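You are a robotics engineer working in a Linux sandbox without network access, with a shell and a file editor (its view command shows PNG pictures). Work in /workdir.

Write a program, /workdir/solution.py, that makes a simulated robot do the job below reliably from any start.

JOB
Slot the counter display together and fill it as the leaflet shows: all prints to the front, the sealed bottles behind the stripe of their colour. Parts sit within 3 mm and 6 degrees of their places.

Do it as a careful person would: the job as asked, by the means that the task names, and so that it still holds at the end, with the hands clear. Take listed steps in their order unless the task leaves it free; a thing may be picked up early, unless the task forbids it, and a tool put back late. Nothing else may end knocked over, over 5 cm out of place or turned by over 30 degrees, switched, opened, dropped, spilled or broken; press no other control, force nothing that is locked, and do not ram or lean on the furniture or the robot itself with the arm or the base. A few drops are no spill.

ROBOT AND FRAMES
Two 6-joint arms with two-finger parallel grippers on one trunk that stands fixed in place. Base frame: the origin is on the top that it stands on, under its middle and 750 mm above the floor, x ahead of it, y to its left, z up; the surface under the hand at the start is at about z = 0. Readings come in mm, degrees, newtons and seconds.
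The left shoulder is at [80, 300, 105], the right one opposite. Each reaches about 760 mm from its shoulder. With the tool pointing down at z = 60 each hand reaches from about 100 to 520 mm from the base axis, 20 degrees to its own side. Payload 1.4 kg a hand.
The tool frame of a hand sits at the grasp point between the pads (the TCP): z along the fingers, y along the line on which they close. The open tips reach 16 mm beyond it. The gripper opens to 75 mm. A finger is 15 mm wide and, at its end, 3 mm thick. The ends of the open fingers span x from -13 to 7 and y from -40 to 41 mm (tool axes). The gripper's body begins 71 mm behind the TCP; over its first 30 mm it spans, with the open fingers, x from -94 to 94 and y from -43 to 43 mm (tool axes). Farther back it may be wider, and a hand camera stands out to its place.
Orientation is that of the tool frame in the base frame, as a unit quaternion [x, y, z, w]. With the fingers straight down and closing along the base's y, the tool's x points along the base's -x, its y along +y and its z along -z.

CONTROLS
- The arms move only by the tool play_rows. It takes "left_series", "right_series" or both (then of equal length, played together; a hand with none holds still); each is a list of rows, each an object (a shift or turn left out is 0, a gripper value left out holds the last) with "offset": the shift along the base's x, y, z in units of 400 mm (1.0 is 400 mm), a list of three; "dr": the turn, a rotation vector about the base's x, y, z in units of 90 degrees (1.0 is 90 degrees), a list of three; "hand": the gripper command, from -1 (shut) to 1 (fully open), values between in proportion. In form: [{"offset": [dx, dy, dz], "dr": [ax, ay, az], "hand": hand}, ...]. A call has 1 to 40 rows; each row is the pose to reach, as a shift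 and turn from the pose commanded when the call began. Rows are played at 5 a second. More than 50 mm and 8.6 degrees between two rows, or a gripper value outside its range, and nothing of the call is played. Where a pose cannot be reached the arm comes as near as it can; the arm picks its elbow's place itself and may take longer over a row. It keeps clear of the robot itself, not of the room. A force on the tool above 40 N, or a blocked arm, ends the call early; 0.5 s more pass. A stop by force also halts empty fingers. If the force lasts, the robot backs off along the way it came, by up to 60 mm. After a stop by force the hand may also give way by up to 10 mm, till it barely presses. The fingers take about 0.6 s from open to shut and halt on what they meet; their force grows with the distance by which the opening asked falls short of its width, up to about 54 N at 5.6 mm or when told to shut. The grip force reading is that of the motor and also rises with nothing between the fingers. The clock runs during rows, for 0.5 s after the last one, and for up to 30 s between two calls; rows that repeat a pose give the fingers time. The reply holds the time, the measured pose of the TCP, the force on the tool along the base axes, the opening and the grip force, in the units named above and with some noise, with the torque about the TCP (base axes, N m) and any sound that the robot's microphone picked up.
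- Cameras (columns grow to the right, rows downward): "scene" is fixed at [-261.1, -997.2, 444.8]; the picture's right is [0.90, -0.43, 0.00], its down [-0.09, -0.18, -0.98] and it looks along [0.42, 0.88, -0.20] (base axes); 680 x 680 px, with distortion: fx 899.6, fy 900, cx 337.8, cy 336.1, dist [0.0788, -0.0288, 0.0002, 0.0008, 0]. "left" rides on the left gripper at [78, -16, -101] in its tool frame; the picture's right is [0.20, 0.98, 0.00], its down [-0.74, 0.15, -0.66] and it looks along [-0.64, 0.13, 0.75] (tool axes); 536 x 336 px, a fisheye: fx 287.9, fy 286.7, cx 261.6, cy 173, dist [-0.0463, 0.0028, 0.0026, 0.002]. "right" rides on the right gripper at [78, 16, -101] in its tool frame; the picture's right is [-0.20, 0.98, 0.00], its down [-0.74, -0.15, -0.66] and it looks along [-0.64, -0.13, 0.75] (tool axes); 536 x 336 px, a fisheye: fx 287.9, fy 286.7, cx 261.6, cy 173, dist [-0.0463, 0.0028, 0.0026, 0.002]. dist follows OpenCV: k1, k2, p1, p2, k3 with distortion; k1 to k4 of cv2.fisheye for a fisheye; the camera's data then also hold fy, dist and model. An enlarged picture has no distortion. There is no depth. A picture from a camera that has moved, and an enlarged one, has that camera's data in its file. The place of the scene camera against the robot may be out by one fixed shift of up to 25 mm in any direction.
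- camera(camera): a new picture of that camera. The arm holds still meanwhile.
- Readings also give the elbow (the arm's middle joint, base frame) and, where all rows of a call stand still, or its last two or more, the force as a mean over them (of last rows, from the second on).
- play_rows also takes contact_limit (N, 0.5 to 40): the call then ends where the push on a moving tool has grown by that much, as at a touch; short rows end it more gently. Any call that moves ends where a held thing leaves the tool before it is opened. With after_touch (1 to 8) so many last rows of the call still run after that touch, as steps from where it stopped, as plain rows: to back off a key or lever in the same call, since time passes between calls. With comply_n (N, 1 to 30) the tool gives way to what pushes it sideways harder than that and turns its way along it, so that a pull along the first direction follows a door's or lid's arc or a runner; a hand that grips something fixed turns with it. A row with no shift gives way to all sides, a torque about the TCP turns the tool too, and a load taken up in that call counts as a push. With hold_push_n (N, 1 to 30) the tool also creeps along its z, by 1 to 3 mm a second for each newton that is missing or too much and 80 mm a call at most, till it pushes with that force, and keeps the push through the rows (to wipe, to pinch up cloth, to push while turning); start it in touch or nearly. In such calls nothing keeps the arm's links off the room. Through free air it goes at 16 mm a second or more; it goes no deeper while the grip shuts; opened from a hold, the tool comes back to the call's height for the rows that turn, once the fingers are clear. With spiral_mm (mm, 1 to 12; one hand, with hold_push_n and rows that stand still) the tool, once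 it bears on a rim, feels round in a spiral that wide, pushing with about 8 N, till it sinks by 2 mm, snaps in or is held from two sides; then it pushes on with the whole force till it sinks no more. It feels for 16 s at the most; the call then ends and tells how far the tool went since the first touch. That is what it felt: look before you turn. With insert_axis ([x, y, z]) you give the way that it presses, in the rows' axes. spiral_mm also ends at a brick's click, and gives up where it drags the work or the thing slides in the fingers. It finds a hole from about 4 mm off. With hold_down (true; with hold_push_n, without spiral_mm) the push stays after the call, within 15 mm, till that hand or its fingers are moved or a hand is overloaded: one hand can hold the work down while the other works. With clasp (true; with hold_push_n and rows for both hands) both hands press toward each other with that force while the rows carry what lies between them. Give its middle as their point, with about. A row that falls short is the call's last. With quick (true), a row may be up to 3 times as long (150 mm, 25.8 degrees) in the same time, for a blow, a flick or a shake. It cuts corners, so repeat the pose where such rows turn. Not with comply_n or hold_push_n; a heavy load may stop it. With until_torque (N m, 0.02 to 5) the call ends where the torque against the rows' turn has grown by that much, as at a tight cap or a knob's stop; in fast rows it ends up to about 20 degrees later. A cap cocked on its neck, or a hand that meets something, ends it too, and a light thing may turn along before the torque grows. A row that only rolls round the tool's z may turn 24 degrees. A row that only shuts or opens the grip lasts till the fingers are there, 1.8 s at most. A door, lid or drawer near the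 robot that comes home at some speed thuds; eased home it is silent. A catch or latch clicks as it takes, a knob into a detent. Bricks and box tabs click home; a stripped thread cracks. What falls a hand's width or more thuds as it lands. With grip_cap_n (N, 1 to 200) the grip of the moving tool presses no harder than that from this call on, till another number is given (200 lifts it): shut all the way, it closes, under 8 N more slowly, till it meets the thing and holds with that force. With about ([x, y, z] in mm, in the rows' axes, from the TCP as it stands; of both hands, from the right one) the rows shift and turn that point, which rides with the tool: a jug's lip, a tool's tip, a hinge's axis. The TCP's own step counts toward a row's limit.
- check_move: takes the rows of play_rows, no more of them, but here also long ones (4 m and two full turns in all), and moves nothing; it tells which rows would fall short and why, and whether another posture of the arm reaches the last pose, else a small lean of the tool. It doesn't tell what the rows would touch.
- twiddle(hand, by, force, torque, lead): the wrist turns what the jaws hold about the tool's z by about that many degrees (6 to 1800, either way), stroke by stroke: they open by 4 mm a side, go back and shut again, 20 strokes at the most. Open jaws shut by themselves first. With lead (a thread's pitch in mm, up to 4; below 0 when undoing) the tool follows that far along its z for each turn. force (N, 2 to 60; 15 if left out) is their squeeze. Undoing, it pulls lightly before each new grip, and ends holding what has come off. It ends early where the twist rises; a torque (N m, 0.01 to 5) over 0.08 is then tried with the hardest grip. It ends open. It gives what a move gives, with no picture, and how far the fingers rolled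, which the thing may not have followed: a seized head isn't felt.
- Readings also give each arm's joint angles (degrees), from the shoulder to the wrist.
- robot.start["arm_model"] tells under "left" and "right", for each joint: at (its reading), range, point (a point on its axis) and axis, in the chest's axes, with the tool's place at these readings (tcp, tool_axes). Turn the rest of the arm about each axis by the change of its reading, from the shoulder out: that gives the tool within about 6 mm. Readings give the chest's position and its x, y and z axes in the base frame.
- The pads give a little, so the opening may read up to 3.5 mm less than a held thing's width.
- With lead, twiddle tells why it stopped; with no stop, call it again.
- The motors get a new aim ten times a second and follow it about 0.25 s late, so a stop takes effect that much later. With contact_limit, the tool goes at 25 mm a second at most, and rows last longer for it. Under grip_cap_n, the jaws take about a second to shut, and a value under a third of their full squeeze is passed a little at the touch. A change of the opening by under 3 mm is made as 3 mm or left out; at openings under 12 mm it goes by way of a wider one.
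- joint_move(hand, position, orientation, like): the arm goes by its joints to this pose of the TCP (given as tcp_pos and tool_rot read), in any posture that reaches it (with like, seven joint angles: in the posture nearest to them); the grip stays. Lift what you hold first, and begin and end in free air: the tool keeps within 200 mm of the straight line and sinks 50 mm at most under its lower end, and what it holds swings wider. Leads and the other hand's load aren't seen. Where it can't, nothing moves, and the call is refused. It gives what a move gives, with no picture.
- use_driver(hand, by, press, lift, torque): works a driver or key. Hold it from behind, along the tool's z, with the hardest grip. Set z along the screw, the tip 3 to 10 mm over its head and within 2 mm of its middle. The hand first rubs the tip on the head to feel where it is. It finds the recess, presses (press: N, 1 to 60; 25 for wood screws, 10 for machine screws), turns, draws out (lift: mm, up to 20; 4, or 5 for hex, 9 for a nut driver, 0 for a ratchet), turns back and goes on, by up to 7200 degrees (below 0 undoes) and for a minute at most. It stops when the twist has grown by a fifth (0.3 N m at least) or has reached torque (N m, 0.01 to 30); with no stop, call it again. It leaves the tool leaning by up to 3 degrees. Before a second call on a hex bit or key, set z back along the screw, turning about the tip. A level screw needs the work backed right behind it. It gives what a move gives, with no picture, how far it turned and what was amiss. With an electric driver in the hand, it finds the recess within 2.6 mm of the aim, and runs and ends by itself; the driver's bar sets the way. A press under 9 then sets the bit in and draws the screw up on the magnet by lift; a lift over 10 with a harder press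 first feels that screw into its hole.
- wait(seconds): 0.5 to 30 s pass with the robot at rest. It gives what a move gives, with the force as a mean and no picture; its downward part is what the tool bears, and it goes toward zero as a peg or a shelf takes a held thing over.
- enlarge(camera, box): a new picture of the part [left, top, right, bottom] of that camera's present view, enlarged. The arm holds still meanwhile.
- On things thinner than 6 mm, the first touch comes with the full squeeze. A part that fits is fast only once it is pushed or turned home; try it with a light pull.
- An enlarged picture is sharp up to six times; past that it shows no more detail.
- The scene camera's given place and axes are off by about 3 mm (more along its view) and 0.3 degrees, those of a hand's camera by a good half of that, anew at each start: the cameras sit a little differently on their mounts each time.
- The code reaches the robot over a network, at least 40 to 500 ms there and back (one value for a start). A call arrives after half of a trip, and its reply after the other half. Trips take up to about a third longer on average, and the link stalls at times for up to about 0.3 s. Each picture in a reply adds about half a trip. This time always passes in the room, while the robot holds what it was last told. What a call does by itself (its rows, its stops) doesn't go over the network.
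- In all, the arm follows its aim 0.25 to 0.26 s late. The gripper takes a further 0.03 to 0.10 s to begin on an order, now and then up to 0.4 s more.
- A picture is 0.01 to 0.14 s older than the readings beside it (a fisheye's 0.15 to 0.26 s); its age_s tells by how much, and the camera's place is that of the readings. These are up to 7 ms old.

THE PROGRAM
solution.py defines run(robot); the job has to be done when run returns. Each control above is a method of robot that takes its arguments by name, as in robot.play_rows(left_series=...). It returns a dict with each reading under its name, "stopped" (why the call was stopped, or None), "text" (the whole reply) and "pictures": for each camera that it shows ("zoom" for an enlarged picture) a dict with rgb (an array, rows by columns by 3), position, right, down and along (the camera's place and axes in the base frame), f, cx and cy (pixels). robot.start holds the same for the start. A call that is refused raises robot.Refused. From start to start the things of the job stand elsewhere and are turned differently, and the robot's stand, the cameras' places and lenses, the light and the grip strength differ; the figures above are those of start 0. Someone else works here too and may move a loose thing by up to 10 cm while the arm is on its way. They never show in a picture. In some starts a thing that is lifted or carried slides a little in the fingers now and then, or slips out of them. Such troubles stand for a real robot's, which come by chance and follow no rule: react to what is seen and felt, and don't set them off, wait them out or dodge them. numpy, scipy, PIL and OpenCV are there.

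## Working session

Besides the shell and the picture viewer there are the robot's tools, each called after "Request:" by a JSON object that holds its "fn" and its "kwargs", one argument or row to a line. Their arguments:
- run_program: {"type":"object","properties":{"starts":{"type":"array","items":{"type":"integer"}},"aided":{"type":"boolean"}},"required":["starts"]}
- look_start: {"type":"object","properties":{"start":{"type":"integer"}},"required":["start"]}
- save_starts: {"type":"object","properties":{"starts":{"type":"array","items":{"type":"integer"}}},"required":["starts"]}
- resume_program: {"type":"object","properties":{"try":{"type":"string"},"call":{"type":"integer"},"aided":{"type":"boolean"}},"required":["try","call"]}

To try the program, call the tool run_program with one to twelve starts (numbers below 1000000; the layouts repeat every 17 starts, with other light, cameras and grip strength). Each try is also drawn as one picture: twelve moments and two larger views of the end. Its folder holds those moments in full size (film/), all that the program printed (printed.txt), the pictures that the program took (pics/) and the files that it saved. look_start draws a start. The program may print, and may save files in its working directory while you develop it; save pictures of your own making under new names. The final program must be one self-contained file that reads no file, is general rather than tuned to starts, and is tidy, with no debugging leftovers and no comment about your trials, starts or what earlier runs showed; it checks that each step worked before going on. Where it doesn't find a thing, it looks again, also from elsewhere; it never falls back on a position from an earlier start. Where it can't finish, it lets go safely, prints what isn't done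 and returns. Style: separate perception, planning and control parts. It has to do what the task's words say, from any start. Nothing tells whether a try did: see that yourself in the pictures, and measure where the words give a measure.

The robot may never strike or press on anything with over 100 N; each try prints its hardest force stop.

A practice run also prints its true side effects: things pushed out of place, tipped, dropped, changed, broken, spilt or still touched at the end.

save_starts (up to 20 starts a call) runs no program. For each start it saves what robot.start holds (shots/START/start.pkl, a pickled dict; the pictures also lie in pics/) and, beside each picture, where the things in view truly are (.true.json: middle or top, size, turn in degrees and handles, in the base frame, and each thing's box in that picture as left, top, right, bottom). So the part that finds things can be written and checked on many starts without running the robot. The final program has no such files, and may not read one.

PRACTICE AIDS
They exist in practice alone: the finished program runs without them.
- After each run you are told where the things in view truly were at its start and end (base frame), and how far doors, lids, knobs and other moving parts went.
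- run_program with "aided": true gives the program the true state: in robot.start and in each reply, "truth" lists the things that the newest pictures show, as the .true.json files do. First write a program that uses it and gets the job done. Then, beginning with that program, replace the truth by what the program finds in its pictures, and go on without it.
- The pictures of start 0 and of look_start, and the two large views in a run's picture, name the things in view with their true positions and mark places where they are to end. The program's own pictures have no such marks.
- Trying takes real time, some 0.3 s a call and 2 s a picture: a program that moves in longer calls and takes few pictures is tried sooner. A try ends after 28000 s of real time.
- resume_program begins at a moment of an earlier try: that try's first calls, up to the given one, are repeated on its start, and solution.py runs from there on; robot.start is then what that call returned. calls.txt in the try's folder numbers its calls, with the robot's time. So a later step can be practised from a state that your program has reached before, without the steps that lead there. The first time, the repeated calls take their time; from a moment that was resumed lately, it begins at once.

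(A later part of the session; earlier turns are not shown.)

Request:
{"fn": "run_program", "kwargs": {
  "starts": [122,123,124,125,126,127,128,129,130,131,132,133]
}}

```text
start 122: the program ran to its end; ended at 1320 s after 576 calls; force stops 0; side effects: none; picture: runs/038_start122/film.png
truly, at the start (base frame, mm): price ticket middle [234.0, 40.0, 24.0], turned -90.0 degrees; short divider middle [266.0, 40.0, 33.0], turned -90.0 degrees; short divider middle [300.0, 40.0, 33.0], turned -90.0 degrees; long divider middle [335.0, 40.0, 33.0], turned -90.0 degrees; striped front board middle [369.0, 40.0, 34.0], turned -90.0 degrees; sloped side board middle [403.0, 40.0, 51.0], turned -90.0 degrees; sloped side board middle [437.0, 40.0, 51.0], turned -90.0 degrees; tall sign board middle [474.0, 40.0, 101.0], turned -90.0 degrees; sealed lemon spray middle [367.0, 481.0, 64.0], turned -2.0 degrees; sealed mint spray middle [235.0, 486.0, 64.0], turned 48.0 degrees; sealed rose spray middle [299.0, 418.0, 64.0], turned 98.0 degrees; sealed lemon spray middle [422.0, 325.0, 60.0], turned 22.0 degrees; sealed mint spray middle [365.0, 415.0, 64.0], turned -162.0 degrees; sealed rose spray middle [301.0, 484.0, 64.0], turned -112.0 degrees; dust cap middle [395.0, -248.0, 112.0], turned 40.0 degrees; black spray button middle [395.0, -248.0, 113.0], slid to -0.0 (shut 0.0, open 6.0)
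truly, at the end (base frame, mm): price ticket middle [229.0, 40.0, 24.0], turned -90.0 degrees; short divider middle [293.0, 217.0, 37.0], turned 0.0 degrees; short divider middle [293.0, 263.0, 37.0], turned 0.0 degrees; long divider middle [293.0, 240.0, 37.0], turned -90.0 degrees; striped front board middle [248.0, 240.0, 38.0], turned -90.0 degrees; sloped side board middle [293.0, 308.0, 55.0], turned 0.0 degrees; sloped side board middle [293.0, 172.0, 55.0], turned 0.0 degrees; tall sign board middle [400.0, 255.0, 55.0], turned -92.0 degrees; sealed lemon spray middle [272.0, 286.0, 80.0], turned -1.0 degrees; sealed mint spray middle [271.0, 240.0, 80.0], turned 0.0 degrees; sealed rose spray middle [271.0, 196.0, 80.0], turned 0.0 degrees; sealed lemon spray middle [314.0, 285.0, 81.0], turned -1.0 degrees; sealed mint spray middle [313.0, 240.0, 81.0], turned 180.0 degrees; sealed rose spray middle [312.0, 195.0, 81.0], turned -180.0 degrees; dust cap middle [395.0, -248.0, 112.0], turned 40.0 degrees; black spray button middle [395.0, -248.0, 113.0], slid to -0.0 (shut 0.0, open 6.0)
truly, parts that move: black spray button slides from 0 (shut) to 6 (open) mm: -0 at the start, -0 to -0 on the way, -0 at the end; white spray button slides from 0 (shut) to 6 (open) mm: -0 at the start, -0 to -0 on the way, -0 at the end
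Could not fit the sign: it does not sit in its place.
Not done: fit the sign; fit the price ticket; stand the price ticket upright

start 123: the program ran to its end; ended at 1017 s after 564 calls; force stops 0; side effects: none; picture: runs/038_start123/film.png
truly, at the start (base frame, mm): price ticket middle [234.0, 90.0, 24.0], turned -90.0 degrees; short divider middle [266.0, 90.0, 33.0], turned -90.0 degrees; short divider middle [300.0, 90.0, 33.0], turned -90.0 degrees; long divider middle [335.0, 90.0, 33.0], turned -90.0 degrees; striped front board middle [369.0, 90.0, 34.0], turned -90.0 degrees; sloped side board middle [403.0, 90.0, 51.0], turned -90.0 degrees; sloped side board middle [437.0, 90.0, 51.0], turned -90.0 degrees; tall sign board middle [474.0, 90.0, 101.0], turned -90.0 degrees; sealed lemon spray middle [398.0, 518.0, 64.0], turned 0.0 degrees; sealed mint spray middle [266.0, 518.0, 64.0], turned 50.0 degrees; sealed rose spray middle [382.0, 439.0, 64.0], turned 167.0 degrees; sealed lemon spray middle [266.0, 452.0, 64.0], turned 150.0 degrees; sealed mint spray middle [457.0, 459.0, 60.0], turned 95.0 degrees; sealed rose spray middle [332.0, 518.0, 64.0], turned -110.0 degrees; dust cap middle [395.0, -198.0, 112.0], turned 40.0 degrees; black spray button middle [395.0, -198.0, 113.0], slid to -0.0 (shut 0.0, open 6.0)
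truly, at the end (base frame, mm): price ticket middle [223.0, 290.0, 28.0], turned -90.0 degrees; short divider middle [292.0, 267.0, 37.0], turned 0.0 degrees; short divider middle [292.0, 313.0, 37.0], turned 0.0 degrees; long divider middle [293.0, 290.0, 37.0], turned -90.0 degrees; striped front board middle [248.0, 290.0, 38.0], turned -90.0 degrees; sloped side board middle [293.0, 359.0, 55.0], turned 0.0 degrees; sloped side board middle [293.0, 222.0, 55.0], turned 0.0 degrees; tall sign board middle [339.0, 291.0, 105.0], turned -90.0 degrees; sealed lemon spray middle [271.0, 335.0, 80.0], turned 0.0 degrees; sealed mint spray middle [314.0, 289.0, 80.0], turned 0.0 degrees; sealed rose spray middle [272.0, 246.0, 80.0], turned -180.0 degrees; sealed lemon spray middle [315.0, 334.0, 80.0], turned 179.0 degrees; sealed mint spray middle [270.0, 289.0, 80.0], turned 0.0 degrees; sealed rose spray middle [315.0, 245.0, 80.0], turned -179.0 degrees; dust cap middle [395.0, -198.0, 112.0], turned 40.0 degrees; white spray button middle [472.0, -227.0, 113.0], slid to -0.0 (shut 0.0, open 6.0)
truly, parts that move: black spray button slides from 0 (shut) to 6 (open) mm: -0 at the start, -0 to -0 on the way, -0 at the end; pink spray button slides from 0 (shut) to 6 (open) mm: -0 at the start, -0 to -0 on the way, -0 at the end; white spray button slides from 0 (shut) to 6 (open) mm: -0 at the start, -0 to -0 on the way, -0 at the end
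The display is put together and filled.

start 124: the program ran to its end; ended at 861 s after 508 calls; force stops 0; side effects: none; picture: runs/038_start124/film.png
truly, at the start (base frame, mm): price ticket middle [234.0, 40.0, 24.0], turned -90.0 degrees; short divider middle [266.0, 40.0, 33.0], turned -90.0 degrees; short divider middle [300.0, 40.0, 33.0], turned -90.0 degrees; long divider middle [335.0, 40.0, 33.0], turned -90.0 degrees; striped front board middle [369.0, 40.0, 34.0], turned -90.0 degrees; sloped side board middle [403.0, 40.0, 51.0], turned -90.0 degrees; sloped side board middle [437.0, 40.0, 51.0], turned -90.0 degrees; tall sign board middle [474.0, 40.0, 101.0], turned -90.0 degrees; sealed lemon spray middle [409.0, 480.0, 64.0], turned 3.0 degrees; sealed mint spray middle [277.0, 473.0, 64.0], turned 53.0 degrees; sealed rose spray middle [448.0, 326.0, 60.0], turned -154.0 degrees; sealed lemon spray middle [281.0, 407.0, 64.0], turned 153.0 degrees; sealed mint spray middle [413.0, 414.0, 64.0], turned -157.0 degrees; sealed rose spray middle [343.0, 477.0, 64.0], turned -107.0 degrees; dust cap middle [395.0, -248.0, 112.0], turned 40.0 degrees; black spray button middle [395.0, -248.0, 113.0], slid to -0.0 (shut 0.0, open 6.0)
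truly, at the end (base frame, mm): price ticket middle [223.0, 240.0, 28.0], turned -90.0 degrees; short divider middle [293.0, 217.0, 37.0], turned 0.0 degrees; short divider middle [293.0, 262.0, 37.0], turned 0.0 degrees; long divider middle [293.0, 240.0, 37.0], turned -90.0 degrees; striped front board middle [248.0, 240.0, 38.0], turned -90.0 degrees; sloped side board middle [293.0, 308.0, 55.0], turned 0.0 degrees; sloped side board middle [293.0, 172.0, 55.0], turned 0.0 degrees; tall sign board middle [339.0, 240.0, 105.0], turned -90.0 degrees; sealed lemon spray middle [271.0, 284.0, 80.0], turned -1.0 degrees; sealed mint spray middle [271.0, 240.0, 80.0], turned -1.0 degrees; sealed rose spray middle [272.0, 195.0, 80.0], turned -180.0 degrees; sealed lemon spray middle [316.0, 286.0, 80.0], turned 179.0 degrees; sealed mint spray middle [315.0, 239.0, 80.0], turned 180.0 degrees; sealed rose spray middle [315.0, 195.0, 80.0], turned -179.0 degrees; dust cap middle [472.0, -277.0, 112.0], turned -70.0 degrees; white spray button middle [472.0, -277.0, 113.0], slid to -0.0 (shut 0.0, open 6.0)
truly, parts that move: black spray button slides from 0 (shut) to 6 (open) mm: -0 at the start, -0 to -0 on the way, -0 at the end; white spray button slides from 0 (shut) to 6 (open) mm: -0 at the start, -0 to -0 on the way, -0 at the end; pink spray button slides from 0 (shut) to 6 (open) mm: -0 at the start, -0 to -0 on the way, -0 at the end
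The display is put together and filled.

start 125: the program ran to its end; ended at 912 s after 554 calls; force stops 0; side effects: none; picture: runs/038_start125/film.png
truly, at the start (base frame, mm): price ticket middle [234.0, 40.0, 24.0], turned -90.0 degrees; short divider middle [266.0, 40.0, 33.0], turned -90.0 degrees; short divider middle [300.0, 40.0, 33.0], turned -90.0 degrees; long divider middle [335.0, 40.0, 33.0], turned -90.0 degrees; striped front board middle [369.0, 40.0, 34.0], turned -90.0 degrees; sloped side board middle [403.0, 40.0, 51.0], turned -90.0 degrees; sloped side board middle [437.0, 40.0, 51.0], turned -90.0 degrees; tall sign board middle [474.0, 40.0, 101.0], turned -90.0 degrees; sealed lemon spray middle [406.0, 504.0, 64.0], turned 18.0 degrees; sealed mint spray middle [280.0, 464.0, 64.0], turned 68.0 degrees; sealed rose spray middle [363.0, 421.0, 64.0], turned 118.0 degrees; sealed lemon spray middle [300.0, 401.0, 64.0], turned 168.0 degrees; sealed mint spray middle [426.0, 441.0, 64.0], turned -142.0 degrees; sealed rose spray middle [343.0, 484.0, 64.0], turned -92.0 degrees; dust cap middle [395.0, -248.0, 112.0], turned 40.0 degrees; black spray button middle [395.0, -248.0, 113.0], slid to -0.0 (shut 0.0, open 6.0)
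truly, at the end (base frame, mm): price ticket middle [223.0, 241.0, 28.0], turned -90.0 degrees; short divider middle [293.0, 217.0, 37.0], turned 0.0 degrees; short divider middle [293.0, 262.0, 37.0], turned 0.0 degrees; long divider middle [294.0, 240.0, 37.0], turned -90.0 degrees; striped front board middle [247.0, 239.0, 38.0], turned -90.0 degrees; sloped side board middle [293.0, 308.0, 55.0], turned 0.0 degrees; sloped side board middle [293.0, 171.0, 55.0], turned 0.0 degrees; tall sign board middle [339.0, 240.0, 105.0], turned -90.0 degrees; sealed lemon spray middle [272.0, 284.0, 80.0], turned -1.0 degrees; sealed mint spray middle [273.0, 240.0, 80.0], turned 0.0 degrees; sealed rose spray middle [272.0, 194.0, 80.0], turned -180.0 degrees; sealed lemon spray middle [316.0, 284.0, 80.0], turned 179.0 degrees; sealed mint spray middle [317.0, 238.0, 80.0], turned 179.0 degrees; sealed rose spray middle [316.0, 195.0, 80.0], turned -180.0 degrees; dust cap middle [395.0, -248.0, 112.0], turned 40.0 degrees; display base middle [283.0, 240.0, 26.0], turned -90.0 degrees
truly, parts that move: black spray button slides from 0 (shut) to 6 (open) mm: -0 at the start, -0 to -0 on the way, -0 at the end; white spray button slides from 0 (shut) to 6 (open) mm: -0 at the start, -0 to -0 on the way, -0 at the end
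The display is put together and filled.

start 126: the program ran to its end; ended at 1177 s after 580 calls; force stops 0; side effects: none; picture: runs/038_start126/film.png
truly, at the start (base frame, mm): price ticket middle [234.0, 40.0, 24.0], turned -90.0 degrees; short divider middle [266.0, 40.0, 33.0], turned -90.0 degrees; short divider middle [300.0, 40.0, 33.0], turned -90.0 degrees; long divider middle [335.0, 40.0, 33.0], turned -90.0 degrees; striped front board middle [369.0, 40.0, 34.0], turned -90.0 degrees; sloped side board middle [403.0, 40.0, 51.0], turned -90.0 degrees; sloped side board middle [437.0, 40.0, 51.0], turned -90.0 degrees; tall sign board middle [474.0, 40.0, 101.0], turned -90.0 degrees; sealed lemon spray middle [369.0, 497.0, 64.0], turned 6.0 degrees; sealed mint spray middle [238.0, 484.0, 64.0], turned 56.0 degrees; sealed rose spray middle [441.0, 331.0, 60.0], turned 147.0 degrees; sealed lemon spray middle [276.0, 409.0, 64.0], turned 37.0 degrees; sealed mint spray middle [376.0, 432.0, 64.0], turned -154.0 degrees; sealed rose spray middle [303.0, 490.0, 64.0], turned -104.0 degrees; dust cap middle [395.0, -248.0, 112.0], turned 40.0 degrees; black spray button middle [395.0, -248.0, 113.0], slid to -0.0 (shut 0.0, open 6.0)
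truly, at the end (base frame, mm): price ticket middle [223.0, 240.0, 28.0], turned -90.0 degrees; short divider middle [293.0, 217.0, 37.0], turned 0.0 degrees; short divider middle [293.0, 262.0, 37.0], turned 0.0 degrees; long divider middle [293.0, 240.0, 37.0], turned -90.0 degrees; striped front board middle [248.0, 240.0, 38.0], turned -90.0 degrees; sloped side board middle [293.0, 308.0, 55.0], turned 0.0 degrees; sloped side board middle [293.0, 172.0, 55.0], turned 0.0 degrees; tall sign board middle [339.0, 240.0, 105.0], turned -90.0 degrees; sealed lemon spray middle [272.0, 285.0, 80.0], turned -1.0 degrees; sealed mint spray middle [272.0, 241.0, 80.0], turned 0.0 degrees; sealed rose spray middle [271.0, 195.0, 80.0], turned 180.0 degrees; sealed lemon spray middle [314.0, 284.0, 80.0], turned -1.0 degrees; sealed mint spray middle [315.0, 240.0, 80.0], turned 180.0 degrees; sealed rose spray middle [315.0, 196.0, 80.0], turned -180.0 degrees; dust cap middle [395.0, -248.0, 112.0], turned 40.0 degrees; black spray button middle [395.0, -248.0, 113.0], slid to -0.0 (shut 0.0, open 6.0)
truly, parts that move: black spray button slides from 0 (shut) to 6 (open) mm: -0 at the start, -0 to -0 on the way, -0 at the end; white spray button slides from 0 (shut) to 6 (open) mm: -0 at the start, -0 to -0 on the way, -0 at the end
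The display is put together and filled.

start 127: the program ran to its end; ended at 1083 s after 541 calls; force stops 0; side effects: none; picture: runs/038_start127/film.png
truly, at the start (base frame, mm): price ticket middle [234.0, 40.0, 24.0], turned -90.0 degrees; short divider middle [266.0, 40.0, 33.0], turned -90.0 degrees; short divider middle [300.0, 40.0, 33.0], turned -90.0 degrees; long divider middle [335.0, 40.0, 33.0], turned -90.0 degrees; striped front board middle [369.0, 40.0, 34.0], turned -90.0 degrees; sloped side board middle [403.0, 40.0, 51.0], turned -90.0 degrees; sloped side board middle [437.0, 40.0, 51.0], turned -90.0 degrees; tall sign board middle [474.0, 40.0, 101.0], turned -90.0 degrees; sealed lemon spray middle [372.0, 463.0, 64.0], turned 0.0 degrees; sealed mint spray middle [240.0, 462.0, 64.0], turned 50.0 degrees; sealed rose spray middle [306.0, 397.0, 64.0], turned 100.0 degrees; sealed lemon spray middle [240.0, 396.0, 64.0], turned 150.0 degrees; sealed mint spray middle [461.0, 337.0, 60.0], turned 129.0 degrees; sealed rose spray middle [306.0, 463.0, 64.0], turned -110.0 degrees; dust cap middle [395.0, -248.0, 112.0], turned 40.0 degrees; black spray button middle [395.0, -248.0, 113.0], slid to -0.0 (shut 0.0, open 6.0)
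truly, at the end (base frame, mm): price ticket middle [223.0, 241.0, 28.0], turned -90.0 degrees; short divider middle [293.0, 217.0, 37.0], turned 0.0 degrees; short divider middle [293.0, 262.0, 37.0], turned 0.0 degrees; long divider middle [293.0, 240.0, 37.0], turned -90.0 degrees; striped front board middle [248.0, 239.0, 38.0], turned -90.0 degrees; sloped side board middle [294.0, 309.0, 55.0], turned 0.0 degrees; sloped side board middle [294.0, 172.0, 55.0], turned 0.0 degrees; tall sign board middle [339.0, 240.0, 105.0], turned -90.0 degrees; sealed lemon spray middle [270.0, 285.0, 80.0], turned -1.0 degrees; sealed mint spray middle [315.0, 238.0, 80.0], turned 0.0 degrees; sealed rose spray middle [271.0, 195.0, 80.0], turned 0.0 degrees; sealed lemon spray middle [316.0, 286.0, 80.0], turned 179.0 degrees; sealed mint spray middle [271.0, 240.0, 80.0], turned 180.0 degrees; sealed rose spray middle [314.0, 196.0, 80.0], turned -180.0 degrees; dust cap middle [395.0, -248.0, 112.0], turned 40.0 degrees; black spray button middle [395.0, -248.0, 113.0], slid to -0.0 (shut 0.0, open 6.0)
truly, parts that move: black spray button slides from 0 (shut) to 6 (open) mm: -0 at the start, -0 to -0 on the way, -0 at the end
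The display is put together and filled.

start 128: the program ran to its end; ended at 972 s after 515 calls; force stops 0; side effects: none; picture: runs/038_start128/film.png
truly, at the start (base frame, mm): price ticket middle [231.0, 38.0, 24.0], turned -90.0 degrees; short divider middle [263.0, 38.0, 33.0], turned -90.0 degrees; short divider middle [297.0, 38.0, 33.0], turned -90.0 degrees; long divider middle [332.0, 38.0, 33.0], turned -90.0 degrees; striped front board middle [366.0, 39.0, 34.0], turned -90.0 degrees; sloped side board middle [400.0, 39.0, 51.0], turned -90.0 degrees; sloped side board middle [434.0, 39.0, 51.0], turned -90.0 degrees; tall sign board middle [471.0, 39.0, 101.0], turned -90.0 degrees; sealed lemon spray middle [398.0, 468.0, 64.0], turned 0.0 degrees; sealed mint spray middle [266.0, 468.0, 64.0], turned 50.0 degrees; sealed rose spray middle [332.0, 402.0, 64.0], turned 100.0 degrees; sealed lemon spray middle [266.0, 402.0, 64.0], turned 150.0 degrees; sealed mint spray middle [457.0, 447.0, 60.0], turned 84.0 degrees; sealed rose spray middle [332.0, 468.0, 64.0], turned -110.0 degrees; dust cap middle [395.0, -248.0, 112.0], turned 40.0 degrees; black spray button middle [395.0, -248.0, 113.0], slid to -0.0 (shut 0.0, open 6.0)
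truly, at the end (base frame, mm): price ticket middle [223.0, 240.0, 28.0], turned -90.0 degrees; short divider middle [293.0, 217.0, 37.0], turned 0.0 degrees; short divider middle [293.0, 262.0, 37.0], turned 0.0 degrees; long divider middle [293.0, 240.0, 37.0], turned -90.0 degrees; striped front board middle [248.0, 240.0, 38.0], turned -90.0 degrees; sloped side board middle [294.0, 309.0, 55.0], turned 0.0 degrees; sloped side board middle [294.0, 172.0, 55.0], turned 0.0 degrees; tall sign board middle [339.0, 240.0, 105.0], turned -90.0 degrees; sealed lemon spray middle [271.0, 284.0, 80.0], turned -1.0 degrees; sealed mint spray middle [271.0, 241.0, 80.0], turned 0.0 degrees; sealed rose spray middle [316.0, 194.0, 80.0], turned 180.0 degrees; sealed lemon spray middle [317.0, 285.0, 80.0], turned 178.0 degrees; sealed mint spray middle [316.0, 240.0, 80.0], turned -1.0 degrees; sealed rose spray middle [271.0, 195.0, 80.0], turned 180.0 degrees; dust cap middle [395.0, -248.0, 112.0], turned 40.0 degrees; black spray button middle [395.0, -248.0, 113.0], slid to -0.0 (shut 0.0, open 6.0)
truly, parts that move: black spray button slides from 0 (shut) to 6 (open) mm: -0 at the start, -0 to -0 on the way, -0 at the end
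The display is put together and filled.

start 129: the program ran to its end; ended at 974 s after 548 calls; force stops 0; side effects: none; picture: runs/038_start129/film.png
truly, at the start (base frame, mm): price ticket middle [234.0, 40.0, 24.0], turned -90.0 degrees; short divider middle [266.0, 40.0, 33.0], turned -90.0 degrees; short divider middle [300.0, 40.0, 33.0], turned -90.0 degrees; long divider middle [335.0, 40.0, 33.0], turned -90.0 degrees; striped front board middle [369.0, 40.0, 34.0], turned -90.0 degrees; sloped side board middle [403.0, 40.0, 51.0], turned -90.0 degrees; sloped side board middle [437.0, 40.0, 51.0], turned -90.0 degrees; tall sign board middle [474.0, 40.0, 101.0], turned -90.0 degrees; sealed lemon spray middle [379.0, 480.0, 64.0], turned -6.0 degrees; sealed mint spray middle [247.0, 493.0, 64.0], turned 44.0 degrees; sealed rose spray middle [378.0, 406.0, 64.0], turned 156.0 degrees; sealed lemon spray middle [255.0, 421.0, 64.0], turned -140.0 degrees; sealed mint spray middle [461.0, 327.0, 60.0], turned -147.0 degrees; sealed rose spray middle [313.0, 487.0, 64.0], turned -116.0 degrees; dust cap middle [395.0, -248.0, 112.0], turned 40.0 degrees; black spray button middle [395.0, -248.0, 113.0], slid to -0.0 (shut 0.0, open 6.0)
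truly, at the end (base frame, mm): price ticket middle [223.0, 239.0, 28.0], turned -90.0 degrees; short divider middle [293.0, 217.0, 37.0], turned 0.0 degrees; short divider middle [292.0, 263.0, 37.0], turned 0.0 degrees; long divider middle [293.0, 240.0, 37.0], turned -90.0 degrees; striped front board middle [248.0, 240.0, 38.0], turned -90.0 degrees; sloped side board middle [293.0, 308.0, 55.0], turned 0.0 degrees; sloped side board middle [293.0, 172.0, 55.0], turned 0.0 degrees; tall sign board middle [339.0, 240.0, 105.0], turned -90.0 degrees; sealed lemon spray middle [272.0, 285.0, 80.0], turned -1.0 degrees; sealed mint spray middle [271.0, 240.0, 80.0], turned -1.0 degrees; sealed rose spray middle [316.0, 196.0, 80.0], turned -180.0 degrees; sealed lemon spray middle [314.0, 286.0, 80.0], turned 179.0 degrees; sealed mint spray middle [315.0, 240.0, 80.0], turned 180.0 degrees; sealed rose spray middle [272.0, 195.0, 80.0], turned -180.0 degrees; dust cap middle [395.0, -248.0, 112.0], turned 40.0 degrees; black spray button middle [395.0, -248.0, 113.0], slid to -0.0 (shut 0.0, open 6.0)
truly, parts that move: black spray button slides from 0 (shut) to 6 (open) mm: -0 at the start, -0 to -0 on the way, -0 at the end
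The display is put together and filled.

start 130: the program ran to its end; ended at 1220 s after 562 calls; force stops 0; side effects: none; picture: runs/038_start130/film.png
truly, at the start (base frame, mm): price ticket middle [234.0, 40.0, 24.0], turned -90.0 degrees; short divider middle [266.0, 40.0, 33.0], turned -90.0 degrees; short divider middle [300.0, 40.0, 33.0], turned -90.0 degrees; long divider middle [335.0, 40.0, 33.0], turned -90.0 degrees; striped front board middle [369.0, 40.0, 34.0], turned -90.0 degrees; sloped side board middle [403.0, 40.0, 51.0], turned -90.0 degrees; sloped side board middle [437.0, 40.0, 51.0], turned -90.0 degrees; tall sign board middle [474.0, 40.0, 101.0], turned -90.0 degrees; sealed lemon spray middle [416.0, 473.0, 64.0], turned -4.0 degrees; sealed mint spray middle [284.0, 481.0, 64.0], turned 46.0 degrees; sealed rose spray middle [345.0, 411.0, 64.0], turned 96.0 degrees; sealed lemon spray middle [280.0, 416.0, 64.0], turned 146.0 degrees; sealed mint spray middle [411.0, 407.0, 64.0], turned -164.0 degrees; sealed rose spray middle [350.0, 477.0, 64.0], turned -114.0 degrees; dust cap middle [395.0, -248.0, 112.0], turned 40.0 degrees; black spray button middle [395.0, -248.0, 113.0], slid to -0.0 (shut 0.0, open 6.0)
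truly, at the end (base frame, mm): price ticket middle [221.0, 240.0, 28.0], turned -90.0 degrees; short divider middle [293.0, 217.0, 37.0], turned 0.0 degrees; short divider middle [293.0, 262.0, 37.0], turned 0.0 degrees; long divider middle [294.0, 240.0, 37.0], turned -90.0 degrees; striped front board middle [247.0, 240.0, 38.0], turned -90.0 degrees; sloped side board middle [294.0, 309.0, 55.0], turned 0.0 degrees; sloped side board middle [293.0, 172.0, 55.0], turned 0.0 degrees; tall sign board middle [339.0, 240.0, 105.0], turned -90.0 degrees; sealed lemon spray middle [273.0, 285.0, 80.0], turned -1.0 degrees; sealed mint spray middle [270.0, 241.0, 80.0], turned -1.0 degrees; sealed rose spray middle [316.0, 194.0, 80.0], turned 1.0 degrees; sealed lemon spray middle [315.0, 285.0, 80.0], turned 179.0 degrees; sealed mint spray middle [315.0, 239.0, 80.0], turned 179.0 degrees; sealed rose spray middle [272.0, 194.0, 80.0], turned -179.0 degrees; dust cap middle [395.0, -248.0, 112.0], turned 40.0 degrees; black spray button middle [395.0, -248.0, 113.0], slid to -0.0 (shut 0.0, open 6.0)
truly, parts that move: black spray button slides from 0 (shut) to 6 (open) mm: -0 at the start, -0 to -0 on the way, -0 at the end
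The display is put together and filled.

start 131: the program ran to its end; ended at 1352 s after 610 calls; force stops 0; side effects: none; picture: runs/038_start131/film.png
truly, at the start (base frame, mm): price ticket middle [234.0, 40.0, 24.0], turned -90.0 degrees; short divider middle [266.0, 40.0, 33.0], turned -90.0 degrees; short divider middle [300.0, 40.0, 33.0], turned -90.0 degrees; long divider middle [335.0, 40.0, 33.0], turned -90.0 degrees; striped front board middle [369.0, 40.0, 34.0], turned -90.0 degrees; sloped side board middle [403.0, 40.0, 51.0], turned -90.0 degrees; sloped side board middle [437.0, 40.0, 51.0], turned -90.0 degrees; tall sign board middle [474.0, 40.0, 101.0], turned -90.0 degrees; sealed lemon spray middle [415.0, 487.0, 64.0], turned 6.0 degrees; sealed mint spray middle [284.0, 474.0, 64.0], turned 56.0 degrees; sealed rose spray middle [356.0, 415.0, 64.0], turned 106.0 degrees; sealed lemon spray middle [290.0, 408.0, 64.0], turned 156.0 degrees; sealed mint spray middle [422.0, 421.0, 64.0], turned -154.0 degrees; sealed rose spray middle [349.0, 481.0, 64.0], turned -104.0 degrees; dust cap middle [395.0, -248.0, 112.0], turned 40.0 degrees; black spray button middle [395.0, -248.0, 113.0], slid to -0.0 (shut 0.0, open 6.0)
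truly, at the end (base frame, mm): price ticket middle [222.0, 240.0, 28.0], turned -90.0 degrees; short divider middle [292.0, 217.0, 37.0], turned 0.0 degrees; short divider middle [292.0, 262.0, 37.0], turned 0.0 degrees; long divider middle [293.0, 239.0, 37.0], turned -90.0 degrees; striped front board middle [247.0, 240.0, 38.0], turned -90.0 degrees; sloped side board middle [293.0, 308.0, 55.0], turned 0.0 degrees; sloped side board middle [293.0, 172.0, 55.0], turned 0.0 degrees; tall sign board middle [338.0, 240.0, 105.0], turned -90.0 degrees; sealed lemon spray middle [271.0, 285.0, 80.0], turned -1.0 degrees; sealed mint spray middle [271.0, 240.0, 80.0], turned 0.0 degrees; sealed rose spray middle [315.0, 194.0, 80.0], turned -1.0 degrees; sealed lemon spray middle [314.0, 285.0, 80.0], turned 179.0 degrees; sealed mint spray middle [315.0, 239.0, 80.0], turned 179.0 degrees; sealed rose spray middle [271.0, 195.0, 80.0], turned 0.0 degrees; dust cap middle [395.0, -248.0, 112.0], turned 40.0 degrees; black spray button middle [395.0, -248.0, 113.0], slid to -0.0 (shut 0.0, open 6.0)
truly, parts that move: black spray button slides from 0 (shut) to 6 (open) mm: -0 at the start, -0 to -0 on the way, -0 at the end
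The display is put together and filled.

start 132: the program ran to its end; ended at 1131 s after 517 calls; force stops 0; side effects: none; picture: runs/038_start132/film.png
truly, at the start (base frame, mm): price ticket middle [234.0, 40.0, 24.0], turned -90.0 degrees; short divider middle [266.0, 40.0, 33.0], turned -90.0 degrees; short divider middle [300.0, 40.0, 33.0], turned -90.0 degrees; long divider middle [335.0, 40.0, 33.0], turned -90.0 degrees; striped front board middle [369.0, 40.0, 34.0], turned -90.0 degrees; sloped side board middle [403.0, 40.0, 51.0], turned -90.0 degrees; sloped side board middle [437.0, 40.0, 51.0], turned -90.0 degrees; tall sign board middle [474.0, 40.0, 101.0], turned -90.0 degrees; sealed lemon spray middle [388.0, 476.0, 64.0], turned -3.0 degrees; sealed mint spray middle [256.0, 483.0, 64.0], turned 47.0 degrees; sealed rose spray middle [318.0, 414.0, 64.0], turned 97.0 degrees; sealed lemon spray middle [252.0, 417.0, 64.0], turned 147.0 degrees; sealed mint spray middle [431.0, 331.0, 60.0], turned 128.0 degrees; sealed rose spray middle [322.0, 480.0, 64.0], turned -113.0 degrees; dust cap middle [395.0, -248.0, 112.0], turned 40.0 degrees; black spray button middle [395.0, -248.0, 113.0], slid to -0.0 (shut 0.0, open 6.0)
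truly, at the end (base frame, mm): price ticket middle [223.0, 240.0, 28.0], turned -90.0 degrees; short divider middle [293.0, 217.0, 37.0], turned 0.0 degrees; short divider middle [293.0, 263.0, 37.0], turned 0.0 degrees; long divider middle [293.0, 240.0, 37.0], turned -90.0 degrees; striped front board middle [248.0, 240.0, 38.0], turned -90.0 degrees; sloped side board middle [293.0, 308.0, 55.0], turned 0.0 degrees; sloped side board middle [294.0, 172.0, 55.0], turned 0.0 degrees; tall sign board middle [337.0, 240.0, 105.0], turned -90.0 degrees; sealed lemon spray middle [270.0, 285.0, 80.0], turned -1.0 degrees; sealed mint spray middle [271.0, 239.0, 80.0], turned 0.0 degrees; sealed rose spray middle [271.0, 195.0, 80.0], turned 0.0 degrees; sealed lemon spray middle [315.0, 284.0, 80.0], turned 179.0 degrees; sealed mint spray middle [316.0, 239.0, 80.0], turned 180.0 degrees; sealed rose spray middle [315.0, 195.0, 80.0], turned -180.0 degrees; dust cap middle [395.0, -248.0, 112.0], turned 40.0 degrees; black spray button middle [395.0, -248.0, 113.0], slid to -0.0 (shut 0.0, open 6.0)
truly, parts that move: black spray button slides from 0 (shut) to 6 (open) mm: -0 at the start, -0 to -0 on the way, -0 at the end
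The display is put together and filled.

start 133: the program ran to its end; ended at 1591 s after 733 calls; force stops 0; side effects: none; picture: runs/038_start133/film.png
truly, at the start (base frame, mm): price ticket middle [234.0, 40.0, 24.0], turned -90.0 degrees; short divider middle [266.0, 40.0, 33.0], turned -90.0 degrees; short divider middle [300.0, 40.0, 33.0], turned -90.0 degrees; long divider middle [335.0, 40.0, 33.0], turned -90.0 degrees; striped front board middle [369.0, 40.0, 34.0], turned -90.0 degrees; sloped side board middle [403.0, 40.0, 51.0], turned -90.0 degrees; sloped side board middle [437.0, 40.0, 51.0], turned -90.0 degrees; tall sign board middle [474.0, 40.0, 101.0], turned -90.0 degrees; sealed lemon spray middle [431.0, 462.0, 64.0], turned -9.0 degrees; sealed mint spray middle [301.0, 484.0, 64.0], turned 41.0 degrees; sealed rose spray middle [355.0, 408.0, 64.0], turned 91.0 degrees; sealed lemon spray middle [290.0, 419.0, 64.0], turned 141.0 degrees; sealed mint spray middle [416.0, 339.0, 60.0], turned -77.0 degrees; sealed rose spray middle [366.0, 473.0, 64.0], turned -119.0 degrees; dust cap middle [395.0, -248.0, 112.0], turned 40.0 degrees; black spray button middle [395.0, -248.0, 113.0], slid to -0.0 (shut 0.0, open 6.0)
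truly, at the end (base frame, mm): price ticket middle [232.0, 40.0, 24.0], turned -90.0 degrees; short divider middle [292.0, 217.0, 37.0], turned 0.0 degrees; short divider middle [292.0, 262.0, 37.0], turned 0.0 degrees; long divider middle [293.0, 240.0, 37.0], turned -90.0 degrees; striped front board middle [247.0, 240.0, 38.0], turned -90.0 degrees; sloped side board middle [293.0, 309.0, 55.0], turned 0.0 degrees; sloped side board middle [293.0, 172.0, 55.0], turned 0.0 degrees; tall sign board middle [423.0, 26.0, 28.0], turned -91.0 degrees; sealed lemon spray middle [271.0, 286.0, 80.0], turned -1.0 degrees; sealed mint spray middle [315.0, 240.0, 80.0], turned -1.0 degrees; sealed rose spray middle [271.0, 196.0, 80.0], turned 0.0 degrees; sealed lemon spray middle [315.0, 283.0, 80.0], turned 179.0 degrees; sealed mint spray middle [271.0, 239.0, 80.0], turned 0.0 degrees; sealed rose spray middle [315.0, 195.0, 80.0], turned -179.0 degrees; pink spray button middle [552.0, -245.0, 106.0], slid to -0.0 (shut 0.0, open 6.0); dust cap middle [472.0, -277.0, 112.0], turned -70.0 degrees
truly, parts that move: black spray button slides from 0 (shut) to 6 (open) mm: -0 at the start, -0 to -0 on the way, -0 at the end; white spray button slides from 0 (shut) to 6 (open) mm: -0 at the start, -0 to -0 on the way, -0 at the end; pink spray button slides from 0 (shut) to 6 (open) mm: -0 at the start, -0 to -0 on the way, -0 at the end
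Could not fit the sign: it does not enter its slot.
Not done: fit the sign; fit the price ticket; stand the price ticket upright
```

```bash
cd /workdir; cmp solution.py bak/final_037.py && echo same; ls runs/038_start122 runs/038_start133; cat runs/038_start122/printed.txt; echo ----; cat runs/038_start133/printed.txt
```

```text
same
runs/038_start122:
calls.txt
film
film.png
pics
printed.txt
solution.py

runs/038_start133:
calls.txt
film
film.png
pics
printed.txt
solution.py
Could not fit the sign: it does not sit in its place.
Not done: fit the sign; fit the price ticket; stand the price ticket upright
----
Could not fit the sign: it does not enter its slot.
Not done: fit the sign; fit the price ticket; stand the price ticket upright
```

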